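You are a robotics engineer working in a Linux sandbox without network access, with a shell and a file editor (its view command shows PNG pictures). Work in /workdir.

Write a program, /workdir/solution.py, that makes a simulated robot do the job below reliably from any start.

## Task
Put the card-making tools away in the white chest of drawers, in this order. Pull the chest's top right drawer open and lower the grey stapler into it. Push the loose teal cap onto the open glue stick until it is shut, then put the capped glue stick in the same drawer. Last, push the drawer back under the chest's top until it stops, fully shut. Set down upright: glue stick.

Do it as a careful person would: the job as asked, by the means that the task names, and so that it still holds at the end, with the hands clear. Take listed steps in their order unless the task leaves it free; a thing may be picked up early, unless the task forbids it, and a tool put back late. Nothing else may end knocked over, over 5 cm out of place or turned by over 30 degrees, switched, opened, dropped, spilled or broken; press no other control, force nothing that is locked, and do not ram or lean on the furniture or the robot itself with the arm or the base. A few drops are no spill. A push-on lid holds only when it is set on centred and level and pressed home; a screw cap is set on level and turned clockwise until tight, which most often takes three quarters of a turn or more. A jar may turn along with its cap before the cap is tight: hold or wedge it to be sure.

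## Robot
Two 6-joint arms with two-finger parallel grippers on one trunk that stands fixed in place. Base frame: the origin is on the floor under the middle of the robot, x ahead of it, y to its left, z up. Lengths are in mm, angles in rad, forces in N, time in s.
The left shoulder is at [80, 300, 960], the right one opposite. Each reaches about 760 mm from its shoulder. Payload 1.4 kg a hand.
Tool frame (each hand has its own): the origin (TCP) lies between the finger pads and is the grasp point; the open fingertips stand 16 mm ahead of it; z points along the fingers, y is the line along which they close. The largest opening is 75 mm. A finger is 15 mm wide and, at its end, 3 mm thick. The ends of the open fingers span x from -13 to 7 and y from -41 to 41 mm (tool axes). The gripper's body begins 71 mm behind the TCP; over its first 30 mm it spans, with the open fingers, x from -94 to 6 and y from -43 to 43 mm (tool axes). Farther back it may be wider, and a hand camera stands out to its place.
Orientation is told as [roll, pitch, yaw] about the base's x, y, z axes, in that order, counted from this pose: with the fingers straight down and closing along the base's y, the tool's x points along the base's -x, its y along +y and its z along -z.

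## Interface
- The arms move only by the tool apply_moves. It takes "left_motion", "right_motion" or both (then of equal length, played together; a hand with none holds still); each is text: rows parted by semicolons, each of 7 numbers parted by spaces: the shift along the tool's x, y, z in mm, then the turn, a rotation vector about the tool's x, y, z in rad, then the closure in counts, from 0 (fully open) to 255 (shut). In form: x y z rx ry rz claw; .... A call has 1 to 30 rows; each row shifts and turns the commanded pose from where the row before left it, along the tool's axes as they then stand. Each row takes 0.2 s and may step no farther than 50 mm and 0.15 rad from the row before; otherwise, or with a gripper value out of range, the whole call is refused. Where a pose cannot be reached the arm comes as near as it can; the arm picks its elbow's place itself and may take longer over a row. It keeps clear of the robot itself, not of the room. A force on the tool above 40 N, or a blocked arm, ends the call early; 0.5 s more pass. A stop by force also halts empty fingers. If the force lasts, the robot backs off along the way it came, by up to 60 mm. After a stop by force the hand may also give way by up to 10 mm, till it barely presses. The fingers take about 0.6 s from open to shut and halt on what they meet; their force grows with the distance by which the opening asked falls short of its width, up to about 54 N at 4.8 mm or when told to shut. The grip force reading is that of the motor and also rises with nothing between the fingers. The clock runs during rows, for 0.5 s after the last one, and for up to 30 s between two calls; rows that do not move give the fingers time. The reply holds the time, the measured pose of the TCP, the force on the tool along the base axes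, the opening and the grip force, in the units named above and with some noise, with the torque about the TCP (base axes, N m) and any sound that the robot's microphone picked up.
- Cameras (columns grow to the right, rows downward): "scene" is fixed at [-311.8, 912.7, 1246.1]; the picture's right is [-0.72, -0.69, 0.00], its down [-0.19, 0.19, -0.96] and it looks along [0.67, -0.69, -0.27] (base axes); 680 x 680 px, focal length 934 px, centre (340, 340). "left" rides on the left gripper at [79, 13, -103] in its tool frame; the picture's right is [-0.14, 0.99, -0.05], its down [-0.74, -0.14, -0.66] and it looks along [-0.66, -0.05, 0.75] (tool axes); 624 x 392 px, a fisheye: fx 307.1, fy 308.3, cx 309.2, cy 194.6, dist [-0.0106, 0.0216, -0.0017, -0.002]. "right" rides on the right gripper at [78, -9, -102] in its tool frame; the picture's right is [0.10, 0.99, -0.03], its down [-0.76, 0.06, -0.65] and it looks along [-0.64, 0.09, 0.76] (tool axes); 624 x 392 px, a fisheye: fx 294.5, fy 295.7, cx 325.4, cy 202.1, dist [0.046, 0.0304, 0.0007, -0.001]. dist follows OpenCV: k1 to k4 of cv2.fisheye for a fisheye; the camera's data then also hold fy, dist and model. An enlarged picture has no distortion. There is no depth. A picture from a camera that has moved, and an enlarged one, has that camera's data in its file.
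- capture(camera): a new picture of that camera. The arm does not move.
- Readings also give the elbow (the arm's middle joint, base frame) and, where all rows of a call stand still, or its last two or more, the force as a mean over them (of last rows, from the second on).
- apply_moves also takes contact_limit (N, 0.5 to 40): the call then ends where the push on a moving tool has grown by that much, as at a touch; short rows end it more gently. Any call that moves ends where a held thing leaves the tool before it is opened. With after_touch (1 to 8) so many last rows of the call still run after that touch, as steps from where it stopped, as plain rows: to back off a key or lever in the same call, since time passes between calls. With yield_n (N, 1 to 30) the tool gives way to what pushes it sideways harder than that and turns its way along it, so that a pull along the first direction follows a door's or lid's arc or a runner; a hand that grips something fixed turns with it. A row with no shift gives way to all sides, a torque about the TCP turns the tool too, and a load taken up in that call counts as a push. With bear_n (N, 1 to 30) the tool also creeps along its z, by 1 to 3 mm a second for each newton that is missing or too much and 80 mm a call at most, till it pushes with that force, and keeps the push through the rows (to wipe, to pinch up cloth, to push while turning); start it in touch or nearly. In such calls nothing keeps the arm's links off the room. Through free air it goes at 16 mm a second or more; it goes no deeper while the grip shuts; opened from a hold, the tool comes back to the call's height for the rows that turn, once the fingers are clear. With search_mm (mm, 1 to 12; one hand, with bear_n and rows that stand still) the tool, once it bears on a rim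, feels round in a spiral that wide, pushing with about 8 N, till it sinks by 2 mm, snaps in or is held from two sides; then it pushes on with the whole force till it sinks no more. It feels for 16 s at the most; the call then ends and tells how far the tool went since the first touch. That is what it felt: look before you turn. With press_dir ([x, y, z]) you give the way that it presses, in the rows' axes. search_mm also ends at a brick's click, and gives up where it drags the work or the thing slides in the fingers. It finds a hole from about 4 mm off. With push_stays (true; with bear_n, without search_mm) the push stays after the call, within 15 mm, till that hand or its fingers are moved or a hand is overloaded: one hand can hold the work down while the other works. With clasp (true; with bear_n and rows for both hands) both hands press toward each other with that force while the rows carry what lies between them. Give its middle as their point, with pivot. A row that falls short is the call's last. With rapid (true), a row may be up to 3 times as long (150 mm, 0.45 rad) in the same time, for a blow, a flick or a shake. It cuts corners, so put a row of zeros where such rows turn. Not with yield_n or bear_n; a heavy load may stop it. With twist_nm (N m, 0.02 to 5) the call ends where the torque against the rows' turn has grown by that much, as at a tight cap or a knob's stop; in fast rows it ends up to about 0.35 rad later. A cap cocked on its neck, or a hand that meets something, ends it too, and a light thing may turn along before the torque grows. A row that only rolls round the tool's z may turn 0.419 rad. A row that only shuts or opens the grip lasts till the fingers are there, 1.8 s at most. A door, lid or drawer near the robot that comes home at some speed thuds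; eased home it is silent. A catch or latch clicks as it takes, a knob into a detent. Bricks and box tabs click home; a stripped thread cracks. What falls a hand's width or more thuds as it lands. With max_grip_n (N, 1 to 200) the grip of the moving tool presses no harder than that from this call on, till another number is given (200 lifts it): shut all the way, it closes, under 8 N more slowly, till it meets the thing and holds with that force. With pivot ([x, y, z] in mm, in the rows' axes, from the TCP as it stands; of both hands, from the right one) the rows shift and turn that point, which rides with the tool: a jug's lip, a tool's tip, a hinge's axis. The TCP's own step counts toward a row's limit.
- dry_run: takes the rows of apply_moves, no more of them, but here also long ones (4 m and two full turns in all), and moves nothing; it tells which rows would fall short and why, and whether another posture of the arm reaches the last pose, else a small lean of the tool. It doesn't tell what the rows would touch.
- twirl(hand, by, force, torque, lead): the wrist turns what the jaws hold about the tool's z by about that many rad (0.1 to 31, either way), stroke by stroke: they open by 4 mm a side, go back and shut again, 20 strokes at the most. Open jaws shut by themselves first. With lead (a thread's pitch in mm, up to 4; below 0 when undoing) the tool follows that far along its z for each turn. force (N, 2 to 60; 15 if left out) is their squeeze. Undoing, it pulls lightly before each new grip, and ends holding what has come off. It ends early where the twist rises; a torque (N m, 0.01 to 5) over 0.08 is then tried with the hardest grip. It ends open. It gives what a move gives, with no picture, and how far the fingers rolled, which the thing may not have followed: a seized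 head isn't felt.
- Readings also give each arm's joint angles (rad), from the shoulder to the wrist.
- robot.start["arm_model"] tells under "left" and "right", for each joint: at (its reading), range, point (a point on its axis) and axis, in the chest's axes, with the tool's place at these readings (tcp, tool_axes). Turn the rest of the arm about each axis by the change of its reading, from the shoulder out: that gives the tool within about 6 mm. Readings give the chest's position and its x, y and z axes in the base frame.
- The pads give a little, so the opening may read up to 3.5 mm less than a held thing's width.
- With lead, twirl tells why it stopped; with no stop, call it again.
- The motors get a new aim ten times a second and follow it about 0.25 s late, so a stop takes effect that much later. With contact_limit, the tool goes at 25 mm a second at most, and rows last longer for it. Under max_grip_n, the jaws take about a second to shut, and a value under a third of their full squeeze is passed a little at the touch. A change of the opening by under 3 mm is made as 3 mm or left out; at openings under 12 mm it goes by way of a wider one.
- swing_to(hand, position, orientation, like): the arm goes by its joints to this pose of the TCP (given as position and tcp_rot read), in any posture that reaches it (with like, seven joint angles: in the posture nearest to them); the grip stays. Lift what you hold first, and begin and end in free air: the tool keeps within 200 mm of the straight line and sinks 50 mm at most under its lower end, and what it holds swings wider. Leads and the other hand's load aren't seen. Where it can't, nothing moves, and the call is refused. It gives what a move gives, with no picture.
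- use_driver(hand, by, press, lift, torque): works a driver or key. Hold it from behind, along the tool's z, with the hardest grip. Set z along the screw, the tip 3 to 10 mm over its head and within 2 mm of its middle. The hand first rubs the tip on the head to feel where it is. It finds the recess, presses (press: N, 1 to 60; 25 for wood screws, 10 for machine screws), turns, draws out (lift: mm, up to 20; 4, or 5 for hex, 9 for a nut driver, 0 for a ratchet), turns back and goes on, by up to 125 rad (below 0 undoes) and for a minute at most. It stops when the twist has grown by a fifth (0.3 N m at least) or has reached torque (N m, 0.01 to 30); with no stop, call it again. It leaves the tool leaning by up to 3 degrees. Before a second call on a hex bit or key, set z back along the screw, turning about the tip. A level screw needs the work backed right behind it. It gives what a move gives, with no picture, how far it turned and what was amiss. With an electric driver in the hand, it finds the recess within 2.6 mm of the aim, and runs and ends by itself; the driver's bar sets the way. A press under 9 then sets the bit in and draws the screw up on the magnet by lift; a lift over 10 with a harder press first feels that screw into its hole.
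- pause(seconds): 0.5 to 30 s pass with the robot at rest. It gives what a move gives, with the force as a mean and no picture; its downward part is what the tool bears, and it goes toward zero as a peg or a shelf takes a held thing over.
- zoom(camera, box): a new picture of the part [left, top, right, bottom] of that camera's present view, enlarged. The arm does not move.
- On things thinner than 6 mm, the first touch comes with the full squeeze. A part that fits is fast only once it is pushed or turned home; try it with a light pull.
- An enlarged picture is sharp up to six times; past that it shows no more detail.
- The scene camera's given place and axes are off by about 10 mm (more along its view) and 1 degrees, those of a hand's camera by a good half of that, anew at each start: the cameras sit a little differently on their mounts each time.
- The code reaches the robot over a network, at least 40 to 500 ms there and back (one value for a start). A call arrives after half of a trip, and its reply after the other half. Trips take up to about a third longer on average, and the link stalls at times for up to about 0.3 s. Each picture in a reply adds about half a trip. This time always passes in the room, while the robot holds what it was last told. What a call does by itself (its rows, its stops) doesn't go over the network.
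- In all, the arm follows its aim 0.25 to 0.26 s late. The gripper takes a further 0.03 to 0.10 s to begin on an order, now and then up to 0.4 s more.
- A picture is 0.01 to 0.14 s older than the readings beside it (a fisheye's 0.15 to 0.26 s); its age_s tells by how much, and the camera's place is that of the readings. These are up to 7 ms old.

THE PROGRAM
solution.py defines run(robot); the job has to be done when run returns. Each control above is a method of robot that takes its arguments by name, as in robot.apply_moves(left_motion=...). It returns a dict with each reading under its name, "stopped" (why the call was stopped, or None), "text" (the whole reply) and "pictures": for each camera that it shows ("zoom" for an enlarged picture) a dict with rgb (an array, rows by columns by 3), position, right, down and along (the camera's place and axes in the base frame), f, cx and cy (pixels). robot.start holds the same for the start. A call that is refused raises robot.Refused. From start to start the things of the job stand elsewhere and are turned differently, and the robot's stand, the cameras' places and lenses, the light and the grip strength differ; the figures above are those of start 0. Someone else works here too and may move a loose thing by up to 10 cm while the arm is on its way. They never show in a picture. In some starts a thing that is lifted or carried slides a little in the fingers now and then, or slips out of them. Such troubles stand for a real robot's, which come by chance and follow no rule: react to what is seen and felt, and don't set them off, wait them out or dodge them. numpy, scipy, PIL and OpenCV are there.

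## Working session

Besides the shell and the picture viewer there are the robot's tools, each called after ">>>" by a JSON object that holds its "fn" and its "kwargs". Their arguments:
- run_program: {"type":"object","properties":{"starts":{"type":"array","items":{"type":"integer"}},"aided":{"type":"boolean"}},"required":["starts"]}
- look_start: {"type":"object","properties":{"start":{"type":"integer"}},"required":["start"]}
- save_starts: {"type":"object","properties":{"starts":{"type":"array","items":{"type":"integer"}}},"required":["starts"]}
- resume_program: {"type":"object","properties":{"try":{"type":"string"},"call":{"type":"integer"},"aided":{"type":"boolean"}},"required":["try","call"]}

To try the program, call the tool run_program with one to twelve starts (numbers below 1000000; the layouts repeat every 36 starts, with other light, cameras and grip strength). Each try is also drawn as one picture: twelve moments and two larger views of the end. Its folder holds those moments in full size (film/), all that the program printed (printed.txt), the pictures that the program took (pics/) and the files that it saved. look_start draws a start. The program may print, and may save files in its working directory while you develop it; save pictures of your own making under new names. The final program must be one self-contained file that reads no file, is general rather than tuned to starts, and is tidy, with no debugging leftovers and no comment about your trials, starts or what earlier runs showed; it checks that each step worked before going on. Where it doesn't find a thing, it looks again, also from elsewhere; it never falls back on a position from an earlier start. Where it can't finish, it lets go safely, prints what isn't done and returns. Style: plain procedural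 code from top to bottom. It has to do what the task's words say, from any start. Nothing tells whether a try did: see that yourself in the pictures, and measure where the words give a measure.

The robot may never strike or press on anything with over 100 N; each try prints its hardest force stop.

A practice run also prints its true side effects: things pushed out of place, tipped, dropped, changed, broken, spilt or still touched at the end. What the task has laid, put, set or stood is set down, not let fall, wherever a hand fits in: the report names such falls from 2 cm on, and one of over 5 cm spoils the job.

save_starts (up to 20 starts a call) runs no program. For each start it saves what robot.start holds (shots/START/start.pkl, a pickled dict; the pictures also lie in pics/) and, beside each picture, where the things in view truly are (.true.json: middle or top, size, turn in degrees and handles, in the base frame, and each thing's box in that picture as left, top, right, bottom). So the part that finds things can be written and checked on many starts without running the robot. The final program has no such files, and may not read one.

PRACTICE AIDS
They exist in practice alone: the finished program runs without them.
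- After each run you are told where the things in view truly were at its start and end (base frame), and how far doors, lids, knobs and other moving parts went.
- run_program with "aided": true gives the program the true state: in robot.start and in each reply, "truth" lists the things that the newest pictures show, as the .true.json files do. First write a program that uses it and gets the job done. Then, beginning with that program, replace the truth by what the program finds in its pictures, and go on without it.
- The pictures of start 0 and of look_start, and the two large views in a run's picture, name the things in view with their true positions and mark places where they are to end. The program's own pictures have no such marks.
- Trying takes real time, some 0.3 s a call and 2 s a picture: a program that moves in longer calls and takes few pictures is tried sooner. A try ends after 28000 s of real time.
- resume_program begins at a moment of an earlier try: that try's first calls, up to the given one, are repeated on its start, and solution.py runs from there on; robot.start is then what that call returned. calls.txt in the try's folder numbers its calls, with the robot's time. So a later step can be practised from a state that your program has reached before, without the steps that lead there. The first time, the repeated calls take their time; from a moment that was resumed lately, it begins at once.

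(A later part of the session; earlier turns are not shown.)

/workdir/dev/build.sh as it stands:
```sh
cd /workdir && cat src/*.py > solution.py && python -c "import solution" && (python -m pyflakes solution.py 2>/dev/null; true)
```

```bash
cd /workdir && sh dev/build.sh && wc -l src/*.py && cat src/a_core.py
```

```text
  222 src/a_core.py
  207 src/b_camera.py
  282 src/c_find.py
  140 src/d_plan.py
   14 src/dev_note.py
  215 src/e_job.py
  274 src/f_move.py
  145 src/g_cap.py
   97 src/h_run.py
 1596 total
from types import SimpleNamespace

import cv2
import numpy as np
from scipy import ndimage
from scipy.optimize import least_squares
from scipy.sparse.csgraph import dijkstra
from scipy.spatial.transform import Rotation

UP = np.array([0.0, 0.0, 1.0])
DOWN = np.diag([-1.0, 1.0, -1.0])  # the tool's axes with the fingers straight down
JOINTS = [0, 1, 3, 4, 5, 6]  # the readings that belong to real joints


class Failed(Exception):
    """A step of the job could not be done."""


class NoRoom(Failed):
    """A move was not begun, because the arm can't make it safely."""


# ---------------------------------------------------------------- kinematics

def turn(vector):
    return Rotation.from_rotvec(np.reshape(vector, (-1, 3))).as_matrix().reshape(np.shape(vector) + (3,))


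def about(axis, angle):
    return turn(np.multiply.outer(angle, np.eye(3)[axis]))


def turn_of(matrix):
    return Rotation.from_matrix(matrix).as_rotvec()


def unit(v):
    return v / np.linalg.norm(v, axis=-1, keepdims=True)


def attitude(heading, tilt, spin=0.0, lean=0.0):
    """Tool axes: fingers tilted from straight down toward the heading, leant aside, then spun."""
    return about(2, heading) @ about(0, lean) @ about(1, -tilt) @ DOWN @ about(2, spin)


def new_arm(robot, side):
    """All that is known of one arm: its model, its last readings and what it was last told."""
    start = robot.start
    model = start['arm_model'][side]
    trunk, origin = np.array(start['chest axes']), np.array(start['chest position'])
    arm = SimpleNamespace(
        robot=robot, side=side, reply=start, claw=0,
        at=np.array(model['at'])[JOINTS], limits=np.array(model['range'])[JOINTS].T,
        points=np.array(model['point'])[JOINTS] @ trunk + origin,
        axes=unit(np.array(model['axis'])[JOINTS] @ trunk),
        tcp=np.array(model['tcp']) @ trunk + origin,
        tool=turn(turn_of((np.array(model['tool_axes']) @ trunk).T)),
        offsets=np.zeros(6), sag=np.zeros(6), push=np.zeros(3), white=np.full(3, 180.0))
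    arm.told, arm.goal, arm.lead = arm.at.copy(), arm.at.copy(), np.zeros(6)
    picture = start['pictures'][side]
    arm.stated_mount = (arm.tool.T @ (picture['position'] - arm.tcp), arm.tool.T @ camera_axes(picture))
    arm.mount = arm.stated_mount
    return arm


def camera_axes(picture):
    return turn(turn_of(np.c_[picture['right'], picture['down'], picture['along']]))


def forward(arm, joints):
    """TCP, tool axes, joint points and joint axes for joint angles (any leading shape)."""
    joints = np.asarray(joints, float)
    angles = joints.reshape(-1, 6) - arm.at
    rot, shift = np.tile(np.eye(3), (len(angles), 1, 1)), np.zeros((len(angles), 3))
    points, axes = [], []
    for point, axis, angle in zip(arm.points, arm.axes, angles.T):
        points.append(rot @ point + shift)
        axes.append(rot @ axis)
        rot = rot @ turn(angle[:, None] * axis)
        shift = points[-1] - rot @ point
    parts = rot @ arm.tcp + shift, rot @ arm.tool, np.stack(points, 1), np.stack(axes, 1)
    return [part.reshape(joints.shape[:-1] + part.shape[1:]) for part in parts]


def inverse(arm, places, tools):
    """Joint angles for poses (any leading shape) and the angle left to the nearest limit (-1: no way)."""
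    shape = np.broadcast_shapes(np.shape(places)[:-1], np.shape(tools)[:-2])
    places = np.broadcast_to(places, shape + (3,)).reshape(-1, 3)
    tools = np.broadcast_to(tools, shape + (3, 3)).reshape(-1, 3, 3)
    joints = np.tile([0.0, 0.5, 1.4, 0.5, np.pi / 2, 0.0], (len(places), 1))
    wrist = places + tools @ WRIST - arm.points[0]
    joints[:, 0] = np.arctan2(wrist[:, 1], wrist[:, 0]) * arm.axes[0, 2]
    busy = np.arange(len(places))
    for _ in range(25):
        tcp, tool, points, axes = forward(arm, joints[busy])
        miss = np.c_[places[busy] - tcp, 200 * turn_of(tools[busy] @ tool.swapaxes(1, 2))]
        rates = np.concatenate([np.cross(axes, tcp[:, None] - points), 200 * axes], 2)
        step = np.linalg.solve(rates @ rates.swapaxes(1, 2) + 9 * np.eye(6), rates @ miss[..., None])[..., 0]
        step /= np.maximum(1, np.abs(step).max(1, keepdims=True) / 0.5)
        joints[busy] = np.clip(joints[busy] + step, *arm.limits)
        busy = busy[np.linalg.norm(miss, axis=1) > 0.02]
        if not len(busy):
            break
    spare = np.minimum(joints - arm.limits[0], arm.limits[1] - joints).min(1)
    spare = np.minimum(spare, joints[:, 2] - ELBOW_STRAIGHT)
    spare[busy] = -1
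    return joints.reshape(shape + (6,)), spare.reshape(shape)


WRIST = np.array([-44.0, 0.0, -166.0])  # where the last two joint axes meet, in tool axes
ELBOW_STRAIGHT = 0.35


def reading(arm, name):
    return np.array(arm.reply[f'{arm.side}_{name}'])


def joints_now(arm):
    """The joints' true angles: as read, plus the calibrated offsets."""
    tool = Rotation.from_euler('xyz', reading(arm, 'tcp_rot')).as_matrix() @ DOWN
    return inverse(arm, reading(arm, 'position'), tool)[0] + arm.offsets


def pose_now(arm):
    return forward(arm, joints_now(arm))[:2]


# ---------------------------------------------------------------- motion

def send(arm, aims, **options):
    """Play motor aims, one a row. Returns why the arm stopped early, or None."""
    aims = np.vstack([arm.told, np.clip(aims, arm.limits[0] + 0.005, arm.limits[1] - 0.005)])
    aims = np.vstack([between(arm, start, end, 35) for start, end in zip(aims, aims[1:])])
    for first in range(0, len(aims), 30):
        part = np.vstack([arm.told, aims[first:first + 30]])
        places, tools = forward(arm, part)[:2]
        back = tools[:-1].swapaxes(1, 2)
        rows = np.c_[(back @ np.diff(places, axis=0)[..., None])[..., 0], turn_of(back @ tools[1:])]
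        text = '; '.join(' '.join(f'{v:.5f}' for v in row) + f' {arm.claw}' for row in rows)
        arm.reply = arm.robot.apply_moves(**{f'{arm.side}_motion': text}, **options)
        arm.told = part[-1]
        trace(arm)  # DEV
        if arm.reply['stopped'] or 'out of reach' in arm.reply['text']:
            arm.told = joints_now(arm) - arm.offsets
            note([line for line in arm.reply['text'].split('\n') if 'out of reach' in line])  # DEV
            return arm.reply['stopped'] or 'the arm fell short of a pose'
    return None


def between(arm, start, end, step=30.0):
    """Joint angles from start to end, close enough together to be rows."""
    places, tools = forward(arm, np.linspace(start, end, 11))[:2]
    far = np.linalg.norm(np.diff(places, axis=0), axis=1).max() / step
    wide = np.linalg.norm(turn_of(tools[:-1].swapaxes(1, 2) @ tools[1:]), axis=1).max() / (step / 250)
    return np.linspace(start, end, int(10 * max(far, wide)) + 2)[1:]


LAG = np.array([3.0, 7.0, 7.5, 5.0, 5.5, 5.0]) / 1000  # how far friction holds a moving joint back
STIFFNESS = np.array([80.0, 80.0, 80.0, 10.0, 10.0, 10.0]) * 1000  # N mm / rad


def give_under(arm, joints, force):
    """How far the soft joints give way to a force on the TCP."""
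    tcp, _, points, axes = forward(arm, joints)
    return np.cross(axes, tcp - points) @ force / STIFFNESS


def follow(arm, path, push=None, rest=1):
    """Go through true joint angles, aiming ahead for friction, sag and the force that the hand is to exert."""
    pushes = np.linspace(arm.push, arm.push if push is None else push, len(path) + 1)[1:]
    aims = []
    for joints, force in zip(path, pushes):
        arm.lead = np.clip(arm.lead + 3 * (joints - arm.goal), -LAG, LAG)
        arm.goal, arm.push = joints, force
        aims.append(joints - arm.offsets + arm.sag + arm.lead + give_under(arm, joints, force))
    stopped = send(arm, np.array(aims + aims[-1:] * rest))
    if stopped:
        arm.goal, arm.lead, arm.push = joints_now(arm), np.zeros(6), np.zeros(3)
        raise Failed(stopped)


def straight(arm, start, place, tool, step):
    """Joint angles along a straight line of the TCP, step mm apart."""
    here, held = forward(arm, start)[:2]
    swing = turn_of(tool @ held.T)
    count = int(max(np.linalg.norm(place - here), 250 * np.linalg.norm(swing)) / step) + 1
    share = np.linspace(0, 1, count + 1)[1:, None]
    path, spare = inverse(arm, here + share * (place - here), turn(share * swing) @ held)
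    if spare.min() < 0 or np.abs(np.diff(np.vstack([start, path]), axis=0)).max() > 0.5:
        raise NoRoom('a place is out of reach')
    return path


def glide(arm, place, tool, step=12.0, **options):
    follow(arm, straight(arm, arm.goal, place, tool, step), **options)


def miss(arm):
    """The way from where the TCP is to where it should be."""
    return forward(arm, arm.goal)[0] - pose_now(arm)[0]


def settle(arm, within=2.5):
    """In free air, learn by how much the joints rest off their aims, and make up for it."""
    for _ in range(4):
        if np.linalg.norm(miss(arm)) < within:
            return
        error = arm.goal - joints_now(arm)
        arm.sag = np.clip(arm.sag + 0.5 * error, -0.03, 0.03)
        arm.lead = np.clip(arm.lead + 2 * error, -LAG, LAG)
        follow(arm, [arm.goal])


def relax(arm):
    """Stay where the hand is and cease to push."""
    follow(arm, np.linspace(arm.goal, joints_now(arm), 4 + int(np.linalg.norm(arm.push) / 2)), push=np.zeros(3))


def grip(arm, opening, force=200):
    arm.claw = int(round(np.clip(255 * (1 - opening / 75), 0, 255)))
    send(arm, np.tile(arm.told, (2, 1)), max_grip_n=force)
    return float(reading(arm, 'grip_width'))
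```

```bash
cd /workdir && cat src/f_move.py
```

```text
# ---------------------------------------------------------------- planning to move a thing

TILTS = np.arange(0, 1.01, 0.1)
LIFT = 25.0


def hold_height(thing):
    """How far over its foot a thing is gripped."""
    return 32.0 if thing.bands is None else thing.size * {CAP: 0.27, OPEN_STICK: 0.53, SHUT_STICK: 0.96}[thing.bands]


def width_of(thing):
    return STAPLER[1] if thing.bands is None else 0.3 * thing.size


def load_of(thing, tilt):
    """Balls, in tool axes, that cover a thing held at this tilt."""
    radius = width_of(thing) / 2
    along = np.linspace(-1, 1, 7) * (STAPLER[0] / 2 - radius + 3) if thing.bands is None else [0]
    middles = grid(along, [0], np.linspace(radius, height_of(thing) - radius, 3) - hold_height(thing)).reshape(-1, 3)
    return np.c_[middles @ attitude(0.0, tilt), np.full(len(middles), radius)]


def astride(thing, tools):
    """The TCP's place where the open fingers stand on both sides of a thing while its near end is still in view."""
    return thing.foot + hold_height(thing) * UP + 28 * (thing.bands is None) * unit(tools[..., 0] * [1, 1, 0])


def over(thing, tools):
    """The TCP's place from which the fingers, still clear of a thing, go straight ahead to stand astride it."""
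    return astride(thing, tools) - (height_of(thing) - hold_height(thing) + 38) * tools[..., 2]


def above(job, thing, feet):
    """The TCP's place straight over a thing, clear of it and of the chest's top."""
    height = np.maximum(feet[..., 2:] + height_of(thing) + 32, job.chest.origin[2] + hold_height(thing) + LIFT)
    return feet * [1, 1, 0] + height * UP


def ways_to_take(job, name, opening):
    """For each of the tilts: the cost of the best grasp, and its tool axes."""
    thing = job.things[name]
    if thing.bands is None:
        tilt, end, skew, lean = choices(TILTS, [0, np.pi], np.arange(-0.6, 0.61, 0.15), [-0.2, 0, 0.2])
        heading, costs = thing.yaw + end + skew, 3 * np.abs(skew) + 3 * np.abs(lean)
    else:
        tilt, skew, lean = choices(TILTS, np.arange(-1.5, 1.51, 0.15), [0])
        heading, costs = azimuth(job.arm, thing.foot) + skew, skew ** 2 / 4
    tools = attitude(heading, tilt, 0.0, lean)
    place = thing.foot + hold_height(thing) * UP
    places = np.stack(np.broadcast_arrays(over(thing, tools), astride(thing, tools), place, place + LIFT * UP), 1)
    costs = (costs + strain(job.arm, obstacles(job, [name]), places, tools[:, None], opening, low=18)).reshape(len(TILTS), -1)
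    return costs.min(1), tools.reshape(len(TILTS), -1, 3, 3)[range(len(TILTS)), costs.argmin(1)]


def way_to_put(job, name, tilt, spots, costs):
    """The cost of the best way to set a thing, held at this tilt, on one of the spots; that spot; the tool axes."""
    thing, blocks = job.things[name], obstacles(job, [name])
    load = load_of(thing, tilt)
    number, skew = choices(range(len(spots)), np.arange(-1.6, 1.61, 0.1 if thing.bands is None else 0.4))
    feet, costs = spots[number.astype(int)], costs[number.astype(int)] + skew ** 2 / 10
    tools = attitude(azimuth(job.arm, feet) + skew, tilt)
    place = feet + hold_height(thing) * UP
    places = np.linspace(place, above(job, thing, feet), 4, axis=1)
    balls = places[:, :, None] + 18 * UP + (load[:, :3] @ tools.swapaxes(1, 2))[:, None]
    fits = np.isfinite(costs) & ((gap_to(blocks, balls) - load[:, 3]).min((1, 2)) > 8)
    costs[~fits] = np.inf
    if fits.any():
        costs[fits] += strain(job.arm, blocks, places[fits], tools[fits, None], width_of(thing) + 16, load=load, low=18)
    return costs.min(), feet[costs.argmin()], tools[costs.argmin()]


def plan_grasp(job, name, cost_after):
    """The tool axes and the tilt of the grasp that costs least, together with what follows."""
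    takes, tools = ways_to_take(job, name, min(75, width_of(job.things[name]) + 32))
    takes += (TILTS - 0.2) ** 2
    totals = np.full(len(TILTS), np.inf)
    for k in takes.argsort():
        if takes[k] < totals.min():
            totals[k] = takes[k] + cost_after(TILTS[k])
    best = cheapest(totals, f'move the {name}')
    note('move', name, TILTS[best], takes[best], totals[best])  # DEV
    return tools[best], TILTS[best]


def spots_in_drawer(job):
    spots = grid(np.arange(-104, 105, 13), np.arange(90, job.opened, 10), [DRAWER_FLOOR]).reshape(-1, 3)
    return bar_at(job, job.opened) + spots @ job.chest.axes.T


def unevenness(views, spots):
    """By how much the colour changes round each spot: much where something lies there or the spot isn't seen."""
    ring = np.vstack([[0, 0, 0], 21 * level(np.arange(8) * np.pi / 4)])
    colours = agreed([shown_at(view, cv2.blur(view.blue, (5, 5)), spots[:, None] + ring) for view in views], least=1)
    return np.nan_to_num(np.ptp(colours, axis=1), nan=0.2)


def places_in_drawer(job, name):
    """Spots in the open drawer and their costs: the stapler goes in the middle, the stick on an even patch."""
    spots = spots_in_drawer(job)
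    across = np.abs((spots - job.handle) @ job.chest.axes[:, 0])
    return spots, across / 100 if name == 'stapler' else 8 * unevenness(job.drawer_views, spots) - across / 200


def places_on_top(job, name):
    """Spots on the chest's top and their costs: low where it is even, near the arm and away from all else."""
    spots = in_room(job.chest, grid(np.arange(-320, 300, 20), np.arange(40, 200, 20), [0]).reshape(-1, 3))
    costs = 4 * unevenness(job.survey, spots) + awkwardness(job, name, spots)
    costs += np.linalg.norm(spots - job.things[name].foot, axis=1) / 600
    best = costs.argsort()[:40]
    return spots[best], costs[best]


def awkwardness(job, name, feet):
    """How hard it is to work on a round thing that stands there; from 1 on it had better be moved."""
    reach = np.linalg.norm((feet - job.arm.points[0])[..., :2], axis=-1)
    gap = gap_to([block_of(thing) for other, thing in job.things.items() if other != name], feet + 20 * UP)
    depth = on_chest(job.chest, feet)[..., 1]
    return np.maximum([(reach - 420) / 120, (330 - reach) / 60, (100 - gap) / 50, (depth - 80) / 40], 0).sum(0)


# ---------------------------------------------------------------- moving a thing

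def take(job, name, cost_after):
    """Grip a thing and lift it a little. cost_after(tilt) tells how well a tilt of the hand suits what follows."""
    arm = job.arm
    for _ in range(4):
        thing = locate(job, name)
        tool, tilt = plan_grasp(job, name, cost_after)
        if reach_round(job, thing, tool):
            break
    else:
        raise Failed(f'the {name} does not keep still')
    place = thing.foot + hold_height(thing) * UP
    glide(arm, place, tool, 8)
    settle(arm)
    note('before grip', miss(arm), truly(job, *TRUE_NAMES))  # DEV
    here, axes = pose_now(arm)
    width = grip(arm, 0, 20 if thing.bands == OPEN_STICK else 200)
    note('gripped', width, miss(arm))  # DEV
    if abs(width - width_of(thing)) > 9:
        raise Failed(f'the fingers missed the {name}')
    job.held = SimpleNamespace(name=name, tilt=tilt, foot=(thing.foot - here) @ axes * [1, 0, 1])
    glide(arm, place + LIFT * UP, tool, 5, push=WEIGHTS.get(name, 0.2) * UP)
    settle(arm, 4)
    note('lifted', truly(job, *TRUE_NAMES))  # DEV


def reach_round(job, thing, tool):
    """Bring the open fingers down on both sides of a thing. False if it is no longer where it was seen."""
    arm = job.arm
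    travel(job, over(thing, tool), tool)
    grip(arm, width_of(thing) + 32)
    settle(arm)
    if not is_in_place(job, thing):
        return False
    glide(arm, astride(thing, tool), tool, 8)
    note('astride', miss(arm))  # DEV
    if np.linalg.norm(miss(arm)) < 9 and is_in_place(job, thing):
        return True
    glide(arm, over(thing, tool), tool, 8)
    return False


TRUE_NAMES = 'stapler', 'glue stick', 'glue stick cap'  # DEV
WEIGHTS = {'stapler': 2.6, 'cap': 0.0}


def is_in_place(job, thing):
    """Whether a new view, from where the hand is, shows the thing about where it was last seen. Notes its place."""
    views = [look(job.arm)]
    if thing.bands is None:
        found = fit_stapler(views, np.r_[thing.foot, thing.yaw])
    else:
        found = find_round(views, thing.bands, thing.foot + grid(*[np.arange(-12, 13, 3)] * 2, [0]), [thing.size])
    note('in place', found if found is None else found[:3] - thing.foot)  # DEV
    if found is None or np.linalg.norm(found[:2] - thing.foot[:2]) > 8:
        return False
    thing.foot = found[:3]
    return True


def look_in_hand(job):
    """See how a round thing sits in the fingers: notes its foot and the tilt that has it upright."""
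    arm, held = job.arm, job.held
    thing, (place, axes) = job.things[held.name], pose_now(arm)
    view = look_closely(arm, place + axes @ held.foot + height_of(thing) / 2 * UP, 1.7 * thing.size)
    place, axes = tool_in(arm, view)
    start = np.r_[place + axes @ held.foot, thing.size, 0, 0]
    ahead = level(heading_of(axes))
    spread = np.vstack([np.diag([2, 2, 5, 1, 0.02, 0.02]), 0.12 * np.r_[-hold_height(thing) * ahead, 0, ahead[:2]]])
    values, seen = fit_outline([view], round_outline(thing.bands), start, spread, (14, 8, 4, 2, 1))
    job.log.append((view, start, values, arm.reply.get('truth')))  # DEV
    note('in hand', seen, (values[:3] - place) @ axes - held.foot, values[4:] @ ahead[:2], truly(job, *TRUE_NAMES))  # DEV
    if seen < 0.5 or not is_free(view, project(view, values[None, :3]))[0]:
        return False
    axis = np.r_[values[4:], 1] @ axes
    held.foot, held.tilt = (values[:3] - place) @ axes, np.arctan2(-axis[0], -axis[2])
    return True


def heading_of(tool):
    return np.arctan2(-tool[0, 1], tool[1, 1])


def stance(arm, place, tool):
    """A pose as its place, its heading's angle from straight outward, and its lean."""
    return np.r_[place, np.angle(np.exp(1j * (heading_of(tool) - azimuth(arm, place)))), np.arcsin(tool[2, 1])]


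def carry(job, foot, tool):
    """Carry the held thing to over a spot: upright, by way of one more place, and as low as the way is clear."""
    arm, name, tilt = job.arm, job.held.name, job.held.tilt
    thing = job.things[name]
    start = stance(arm, *forward(arm, arm.goal)[:2])
    end = stance(arm, np.r_[foot[:2], max(foot[2], job.chest.origin[2]) + hold_height(thing) + LIFT], tool)
    x, y, rise, share = choices(*[np.arange(-150, 151, 50)] * 2, [0, 35, 60, 95], [0.15, 0.5, 0.85])
    first, via = np.tile(start, (len(x), 1)), start + share[:, None] * (end - start)
    first[:, 2] += rise
    via[:, :3] = np.c_[via[:, 0] + x, via[:, 1] + y, np.maximum(first[:, 2], end[2])]
    last = np.where([0, 0, 1, 0, 0], via, end)
    stages = np.concatenate([np.linspace(first, via, 10, axis=1), np.linspace(via, last, 10, axis=1)[:, 1:]], 1)
    tools = attitude(azimuth(arm, stages) + stages[..., 3], tilt, 0.0, stages[..., 4])
    costs = strain(arm, obstacles(job, [name]), stages[..., :3], tools, width_of(thing), load=load_of(thing, tilt))
    best = cheapest(2 * costs + np.hypot(x, y) / 500 + rise / 150 + np.abs(share - 0.5) / 10, f'carry the {name}')
    note('carry', costs[best], x[best], y[best], rise[best], share[best])  # DEV
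    path = [[arm.goal]]
    for place, axes in [*zip(stages[best, :, :3], tools[best]), (end[:3], tool)]:
        path.append(straight(arm, path[-1][-1], place, axes, 16))
    for part in np.array_split(np.vstack(path), 5): follow(arm, part, rest=0)


def feel_down(arm, place, tool):
    """Sink through a place in short steps till the hand is held up. Returns how far over the place it then is."""
    heights = []
    for aim in range(16, -41, -4):
        glide(arm, place + aim * UP, tool, 2.5 if heights else 9)
        heights.append(pose_now(arm)[0][2] - place[2])
        if len(heights) > 3 and heights[-4] - heights[-1] < 4.5:
            break
    note('feel', np.array(heights).round(1))  # DEV
    return heights[-1]


def put(job, spots, costs):
    """Carry the held thing to the best of the spots, lower it till it stands, let go and rise."""
    arm, held = job.arm, job.held
    thing = job.things[held.name]
    for _ in range(3):
        tilt = held.tilt
        cost, foot, tool = way_to_put(job, held.name, tilt, spots, costs)
        cheapest(np.array([cost]), f'set the {held.name} down')
        note('put', cost, tilt, (foot - bar_at(job, job.opened)) @ job.chest.axes, heading_of(job.chest.axes.T @ tool))  # DEV
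        carry(job, foot, tool)
        settle(arm, 4)
        if thing.bands is None or not look_in_hand(job) or abs(held.tilt - tilt) < 0.1:
            break
    if abs(feel_down(arm, foot - tool @ held.foot, tool)) > 28:
        raise Failed(f'the {held.name} does not come to rest where it should')
    note('down', miss(arm), truly(job, *TRUE_NAMES))  # DEV
    relax(arm)
    grip(arm, width_of(thing) + 16)
    job.held, arm.sag = None, np.zeros(6)
    thing.foot, thing.yaw = foot, heading_of(tool)
    glide(arm, above(job, thing, foot), tool, 9)
    note('left', truly(job, *TRUE_NAMES))  # DEV


def move(job, name, spots, costs):
    if job.held is None:
        take(job, name, lambda tilt: way_to_put(job, name, tilt, spots, costs)[0])
    put(job, spots, costs)
```

```bash
cd /workdir && cat src/g_cap.py src/h_run.py src/dev_note.py
```

```text
# ---------------------------------------------------------------- capping the glue stick

SHOULDER, SEAT = OPEN_STICK[2][1], OPEN_STICK[2][0]  # the top and the foot of the stick's neck


def way_to_cap(job, tilt):
    """The cost of the best way to bring the cap down on the stick at this tilt, and its tool axes."""
    stick, skew = job.things['glue stick'], np.arange(-0.8, 0.81, 0.2)
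    tools = attitude(azimuth(job.arm, stick.foot) + skew, tilt)
    places = stick.foot + np.outer(hold_height(job.things['cap']) + np.array([SEAT * stick.size, stick.size + LIFT]), UP)
    costs = strain(job.arm, obstacles(job, ['glue stick', 'cap']), places, tools[:, None], 45) + skew ** 2 + 2 * (tilt - 0.25) ** 2
    return costs.min(), tools[costs.argmin()]


def cap_over_stick(values, view):
    """The outlines of the stick and the cap. Values: the stick's foot, the cap's mouth, their size, the cap's slope."""
    return round_outline(OPEN_STICK)(np.r_[values[:3], values[6], 0, 0], view) + round_outline(CAP)(values[3:], view)


def line_up(job, tool, aim):
    """Bring the cap's mouth to just over the stick, off its middle by aim, by close views that show both.

    Returns the TCP's place that the hand is told for the mouth to be level with the stick's top, and the mouth in tool axes.
    """
    arm, stick = job.arm, job.things['glue stick']
    drift = 3 * UP
    for attempt in range(8):
        view = look_closely(arm, stick.foot + 0.8 * stick.size * UP, 1.7 * stick.size)
        view.free[:] = 1
        place, axes = tool_in(arm, view)
        start = np.r_[stick.foot, place + axes @ job.held.foot, stick.size, 0, 0]
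        for shift in np.outer([0, 7, -7, 14, -14], np.r_[axes[:, 1], np.zeros(6)]):
            values, seen = fit_outline([view], cap_over_stick, start + shift, [3, 3, 1.5, 3, 3, 3, 2, 0.04, 0.04], (7, 4, 2, 1, 0.7))
            if seen > 0.7:
                break
        else:
            job.log.append((view, start, values, arm.reply.get('truth')))  # DEV
            raise Failed('the cap and the glue stick are not seen together')
        top, mouth = values[:3] + values[6] * UP + aim, (values[3:6] - place) @ axes
        off = (values[3:6] - top) * [1, 1, 0]
        job.log.append((view, start, values, arm.reply.get('truth')))  # DEV
        note('line up', seen, off @ about(2, heading_of(tool)), values[5] - top[2], 'true', true_off(job, tool), values - start)  # DEV
        if attempt and np.linalg.norm(off) < 0.4 + 0.25 * attempt or attempt == 7:
            break
        drift += 0.65 * (top + 7 * UP - values[3:6]) * (attempt > 0)
        glide(arm, top + 18 * UP + 5 * tool[:, 1] + drift - tool @ mouth, tool, 8, rest=0)
        glide(arm, top + 7 * UP + drift - tool @ mouth, tool, 3)
    stick.foot, stick.size = values[:3], values[6]
    return forward(arm, arm.goal)[0] - (values[5] - top[2]) * UP, mouth


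def true_off(job, tool):  # DEV
    T = {t['name']: t for t in job.arm.reply.get('truth', [])}  # DEV
    if 'glue stick' not in T or 'glue stick cap' not in T: return ''  # DEV
    c, g = T['glue stick cap'], T['glue stick']  # DEV
    return np.r_[(np.array(c['centre']) - g['centre']) @ about(2, heading_of(tool)), c['tilt'], g['tilt']].round(1)  # DEV


def depth_of(job, mouth):
    """How far the cap's mouth is under the stick's top, as a share of the stick's height."""
    stick, (place, axes) = job.things['glue stick'], pose_now(job.arm)
    return 1 - (place + axes @ mouth - stick.foot)[2] / stick.size


def wiggle(arm, place, tool, mouth):
    """Rock the cap round its mouth, which also goes round in a small circle, so that it slips over the neck."""
    angle = np.linspace(0, 4 * np.pi, 25)[1:]
    aside = level(angle) * np.clip(np.minimum(angle, 4 * np.pi - angle) / 2, 0, 1)[:, None]
    tools = turn(0.07 * np.cross(aside, UP)) @ tool
    follow(arm, inverse(arm, place + tool @ mouth + 4 * aside - tools @ mouth, tools)[0], rest=2)


def set_cap_on(job, tool):
    """Slide the cap over the glue and the neck. Returns the TCP's place and the mouth in tool axes."""
    arm, stick = job.arm, job.things['glue stick']
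    for aim in (0, -2, 2, -1, 1):
        place, mouth = line_up(job, tool, aim * level(heading_of(tool)))
        down = place - 0.26 * stick.size * UP
        glide(arm, place - 0.1 * stick.size * UP, tool, 2.5)
        note('lowered', depth_of(job, mouth), true_off(job, tool), reading(arm, 'ft_force'))  # DEV
        for _ in range(4 if depth_of(job, mouth) > 0.04 else 0):
            wiggle(arm, down, tool, mouth)
            note('wiggled', depth_of(job, mouth), true_off(job, tool), reading(arm, 'ft_force'))  # DEV
            if depth_of(job, mouth) > 1 - SHOULDER + 0.055:
                return down, mouth
        glide(arm, place + LIFT * UP, tool, 3)
    raise Failed('the cap does not go onto the glue stick')


def press_cap(job, place, tool, mouth):
    """Push straight down, a little harder at each step, and follow the cap as it sinks. Then ease off."""
    arm, stick = job.arm, job.things['glue stick']
    try:
        for force in np.arange(3, 31, 3):
            place = np.r_[place[:2], pose_now(arm)[0][2]]
            follow(arm, np.linspace(arm.goal, inverse(arm, place, tool)[0], 4)[1:], push=-force * UP)
            note('press', force, depth_of(job, mouth), miss(arm), true_off(job, tool), reading(arm, 'ft_force'))  # DEV
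            if depth_of(job, mouth) > 0.55:
                break
    except Failed as stop:
        note('press stopped', stop)  # DEV
    place[2] = (stick.foot + SEAT * stick.size * UP - tool @ mouth)[2] - 3
    follow(arm, np.linspace(arm.goal, inverse(arm, place, tool)[0], 14), push=np.zeros(3))
    note('pressed', depth_of(job, mouth), true_off(job, tool))  # DEV
    relax(arm)


def cap_holds(job, tool, mouth):
    """Lift the cap a little and see whether the stick comes along. If so, the hand now holds the capped stick."""
    arm, stick, loose = job.arm, job.things['glue stick'], job.held
    place, axes = pose_now(arm)
    job.things[CAPPED] = SimpleNamespace(bands=SHUT_STICK, foot=stick.foot, size=stick.size)
    job.held = SimpleNamespace(name=CAPPED, tilt=loose.tilt, foot=mouth - SEAT * stick.size * axes[2])
    feet = []
    for lift in (0, 12):
        glide(arm, place + lift * UP, tool, 3)
        feet.append(job.held.foot if look_in_hand(job) else np.nan)
    note('pull', feet[1] - feet[0])  # DEV
    if np.linalg.norm(feet[1] - feet[0]) < 3:
        del job.things['glue stick'], job.things['cap']
        job.on_top = [CAPPED]
        return True
    del job.things[CAPPED]
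    job.held = loose
    glide(arm, place, tool, 3)
    return False


def cap_stick(job):
    for name in ('glue stick', 'cap'):
        if awkwardness(job, name, (job.things.get(name) or locate(job, name)).foot) > 1.5:
            move(job, name, *places_on_top(job, name))
    locate(job, 'glue stick')
    take(job, 'cap', lambda tilt: way_to_cap(job, tilt)[0])
    stick, tool = job.things['glue stick'], way_to_cap(job, job.held.tilt)[1]
    carry(job, stick.foot + stick.size * UP, tool)
    place, mouth = set_cap_on(job, tool)
    for _ in range(3):
        press_cap(job, place, tool, mouth)
        if cap_holds(job, tool, mouth):
            return True
        wiggle(job.arm, place, tool, mouth)
    return False


# ---------------------------------------------------------------- the job

def look_in_drawer(job, turns):
    """Views of the open drawer, cut down to what shows through its open top."""
    views = look_at(job, spots_in_drawer(job).mean(0), 170, turns, 0.0)
    for view in views:
        eye = (view.place - bar_at(job, job.opened)) @ job.chest.axes
        rays = sight_lines(view, grid(*map(range, view.free.shape))[..., ::-1]) @ view.axes.T @ job.chest.axes
        low, high = (eye + rays * (height - eye[2]) / rays[..., 2:] for height in (57, 88))
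        view.free &= (np.abs(low[..., 0]) < 130) & (high[..., 1] > 58) & (high[..., 1] < job.opened + 26)
    return views


def stow(job, name):
    """Put a thing in the drawer, unless it has been put there already."""
    if name in job.on_top:
        move(job, name, *places_in_drawer(job, name))
        job.on_top.remove(name)
    return job.things[name]


def stow_stapler(job):
    """True if the stapler then shows as a dark strip where it was set down."""
    stapler = stow(job, 'stapler')
    job.drawer_views = look_in_drawer(job, (-0.5 + 0.25 * job.mishaps, 0.5))
    strips = stapler.foot + grid(np.arange(-50, 51, 5), [0, -45, 45], [25])[:, :, 0] @ about(2, stapler.yaw).T
    light = np.vstack([shown_at(view, view.light, strips) for view in job.drawer_views])
    note('IN DRAWER', agreed(light[:, 0]) / agreed(light[:, 1:].ravel(), 0.8))  # DEV
    return agreed(light[:, 0]) < 0.75 * agreed(light[:, 1:].ravel(), 0.8)


def stow_stick(job):
    """True if its cap then shows, from two sides, where that of the standing stick belongs."""
    stick = stow(job, CAPPED)
    cap = stick.foot + stick.size * UP
    near = cap + grid(*[np.arange(-9, 10, 3)] * 2, [0])
    teal = np.min([shown_at(view, view.teal, near) for view in look_at(job, cap, 90 + 30 * job.mishaps)], 0)
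    note('IN DRAWER', np.nanmax(teal), (teal > 0.15).mean())  # DEV
    return (teal > 0.15).any()


def draw_back(job):
    arm = job.arm
    angle = azimuth(arm, job.chest.origin) / 2
    travel(job, arm.points[0] * [1, 1, 0] + 245 * level(angle) + 1050 * UP, attitude(angle, 0.4))
    return True


def let_go(job):
    """After a mishap: set down on the chest's top what is still held, or else open the fingers and rise."""
    arm = job.arm
    place, tool = forward(arm, arm.goal)[:2]
    if job.held and reading(arm, 'grip_width') > 15:
        spots, costs = places_on_top(job, job.held.name)
        glide(arm, np.r_[place[:2], max(place[2], job.chest.origin[2] - (tool @ job.held.foot)[2]) + 15], tool, 6)
        put(job, np.vstack([spots, job.things[job.held.name].foot]), np.r_[costs, 0.5])
    else:
        job.held = None
        if reading(arm, 'grip_width') > 3:
            grip(arm, reading(arm, 'grip_width') + 20)
        glide(arm, place - 20 * tool[:, 2] + 20 * UP, tool, 6, push=np.zeros(3))


def attempt(job, step):
    """Do a step, anew after each mishap, till its check holds."""
    for job.mishaps in range(5):
        trouble = 'it did not come right'
        try:
            if step(job):
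                return
        except (Failed, job.robot.Refused) as mishap:
            trouble = mishap
        note('MISHAP', step.__name__, trouble, truly(job, *TRUE_NAMES)); print('MISHAP', step.__name__, str(trouble)[:90])  # DEV
        try:
            let_go(job)
        except (Failed, job.robot.Refused) as mishap:
            trouble = mishap
            note('MISHAP let go', mishap); print('MISHAP let go', str(mishap)[:90])  # DEV
    raise Failed(trouble)


def run(robot):
    job = SimpleNamespace(robot=robot, things={}, clutter=[], sizes=(78, 85, 92), on_top=['stapler', 'glue stick', 'cap'], held=None)
    job.log = []  # DEV
    steps = {'find the chest': survey, 'open the drawer': open_drawer, 'put the stapler in': stow_stapler,
             'cap the glue stick': cap_stick, 'put the glue stick in': stow_stick, 'shut the drawer': shut_drawer,
             'draw the hand back': draw_back}
    for done, step in enumerate(steps.values()):
        note('STEP', step.__name__)  # DEV
        try:
            attempt(job, step)
        except Failed as trouble:
            print(f"Not done: {', '.join(list(steps)[done:])} ({trouble}).")
            break
    import pickle; job.arm.robot = job.robot = job.idle_arm.robot = job.survey = None; pickle.dump(job, open('log.pkl', 'wb'))  # DEV


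def note(*things):  # DEV
    text = ' '.join(np.array2string(np.asarray(t), precision=2, suppress_small=True, max_line_width=300) if isinstance(t, (np.ndarray, float, np.floating)) else str(t) for t in things)  # DEV
    if globals().get('OFFLINE'): print(text)  # DEV
    else: open('notes.txt', 'a').write(text + '\n')  # DEV
def truly(job, *names):  # DEV
    T = {t['name']: t for t in job.arm.reply.get('truth', [])}  # DEV
    return ' '.join(str(T[n]['now']) if 'now' in T[n] else str([int(v) for v in T[n]['centre']] + [T[n]['tilt']]) for n in names if n in T)  # DEV
def trace(arm):  # DEV
    p, R = pose_now(arm); r = arm.reply  # DEV
    for t in r.get('truth', []):  # DEV
        if t['name'] in TRUE_NAMES and np.linalg.norm(t['centre'] - p) < 90 and arm.claw == 255:  # DEV
            open('trace.txt', 'a').write('%.1f %s z%.0f %s tilt %s w%s f%s %s\n' % (r['t'], t['name'], p[2], ((t['centre'] - p) @ about(2, heading_of(R))).round(), t['tilt'], reading(arm, 'grip_width'), reading(arm, 'grip_force'), reading(arm, 'ft_force').round()))  # DEV
```

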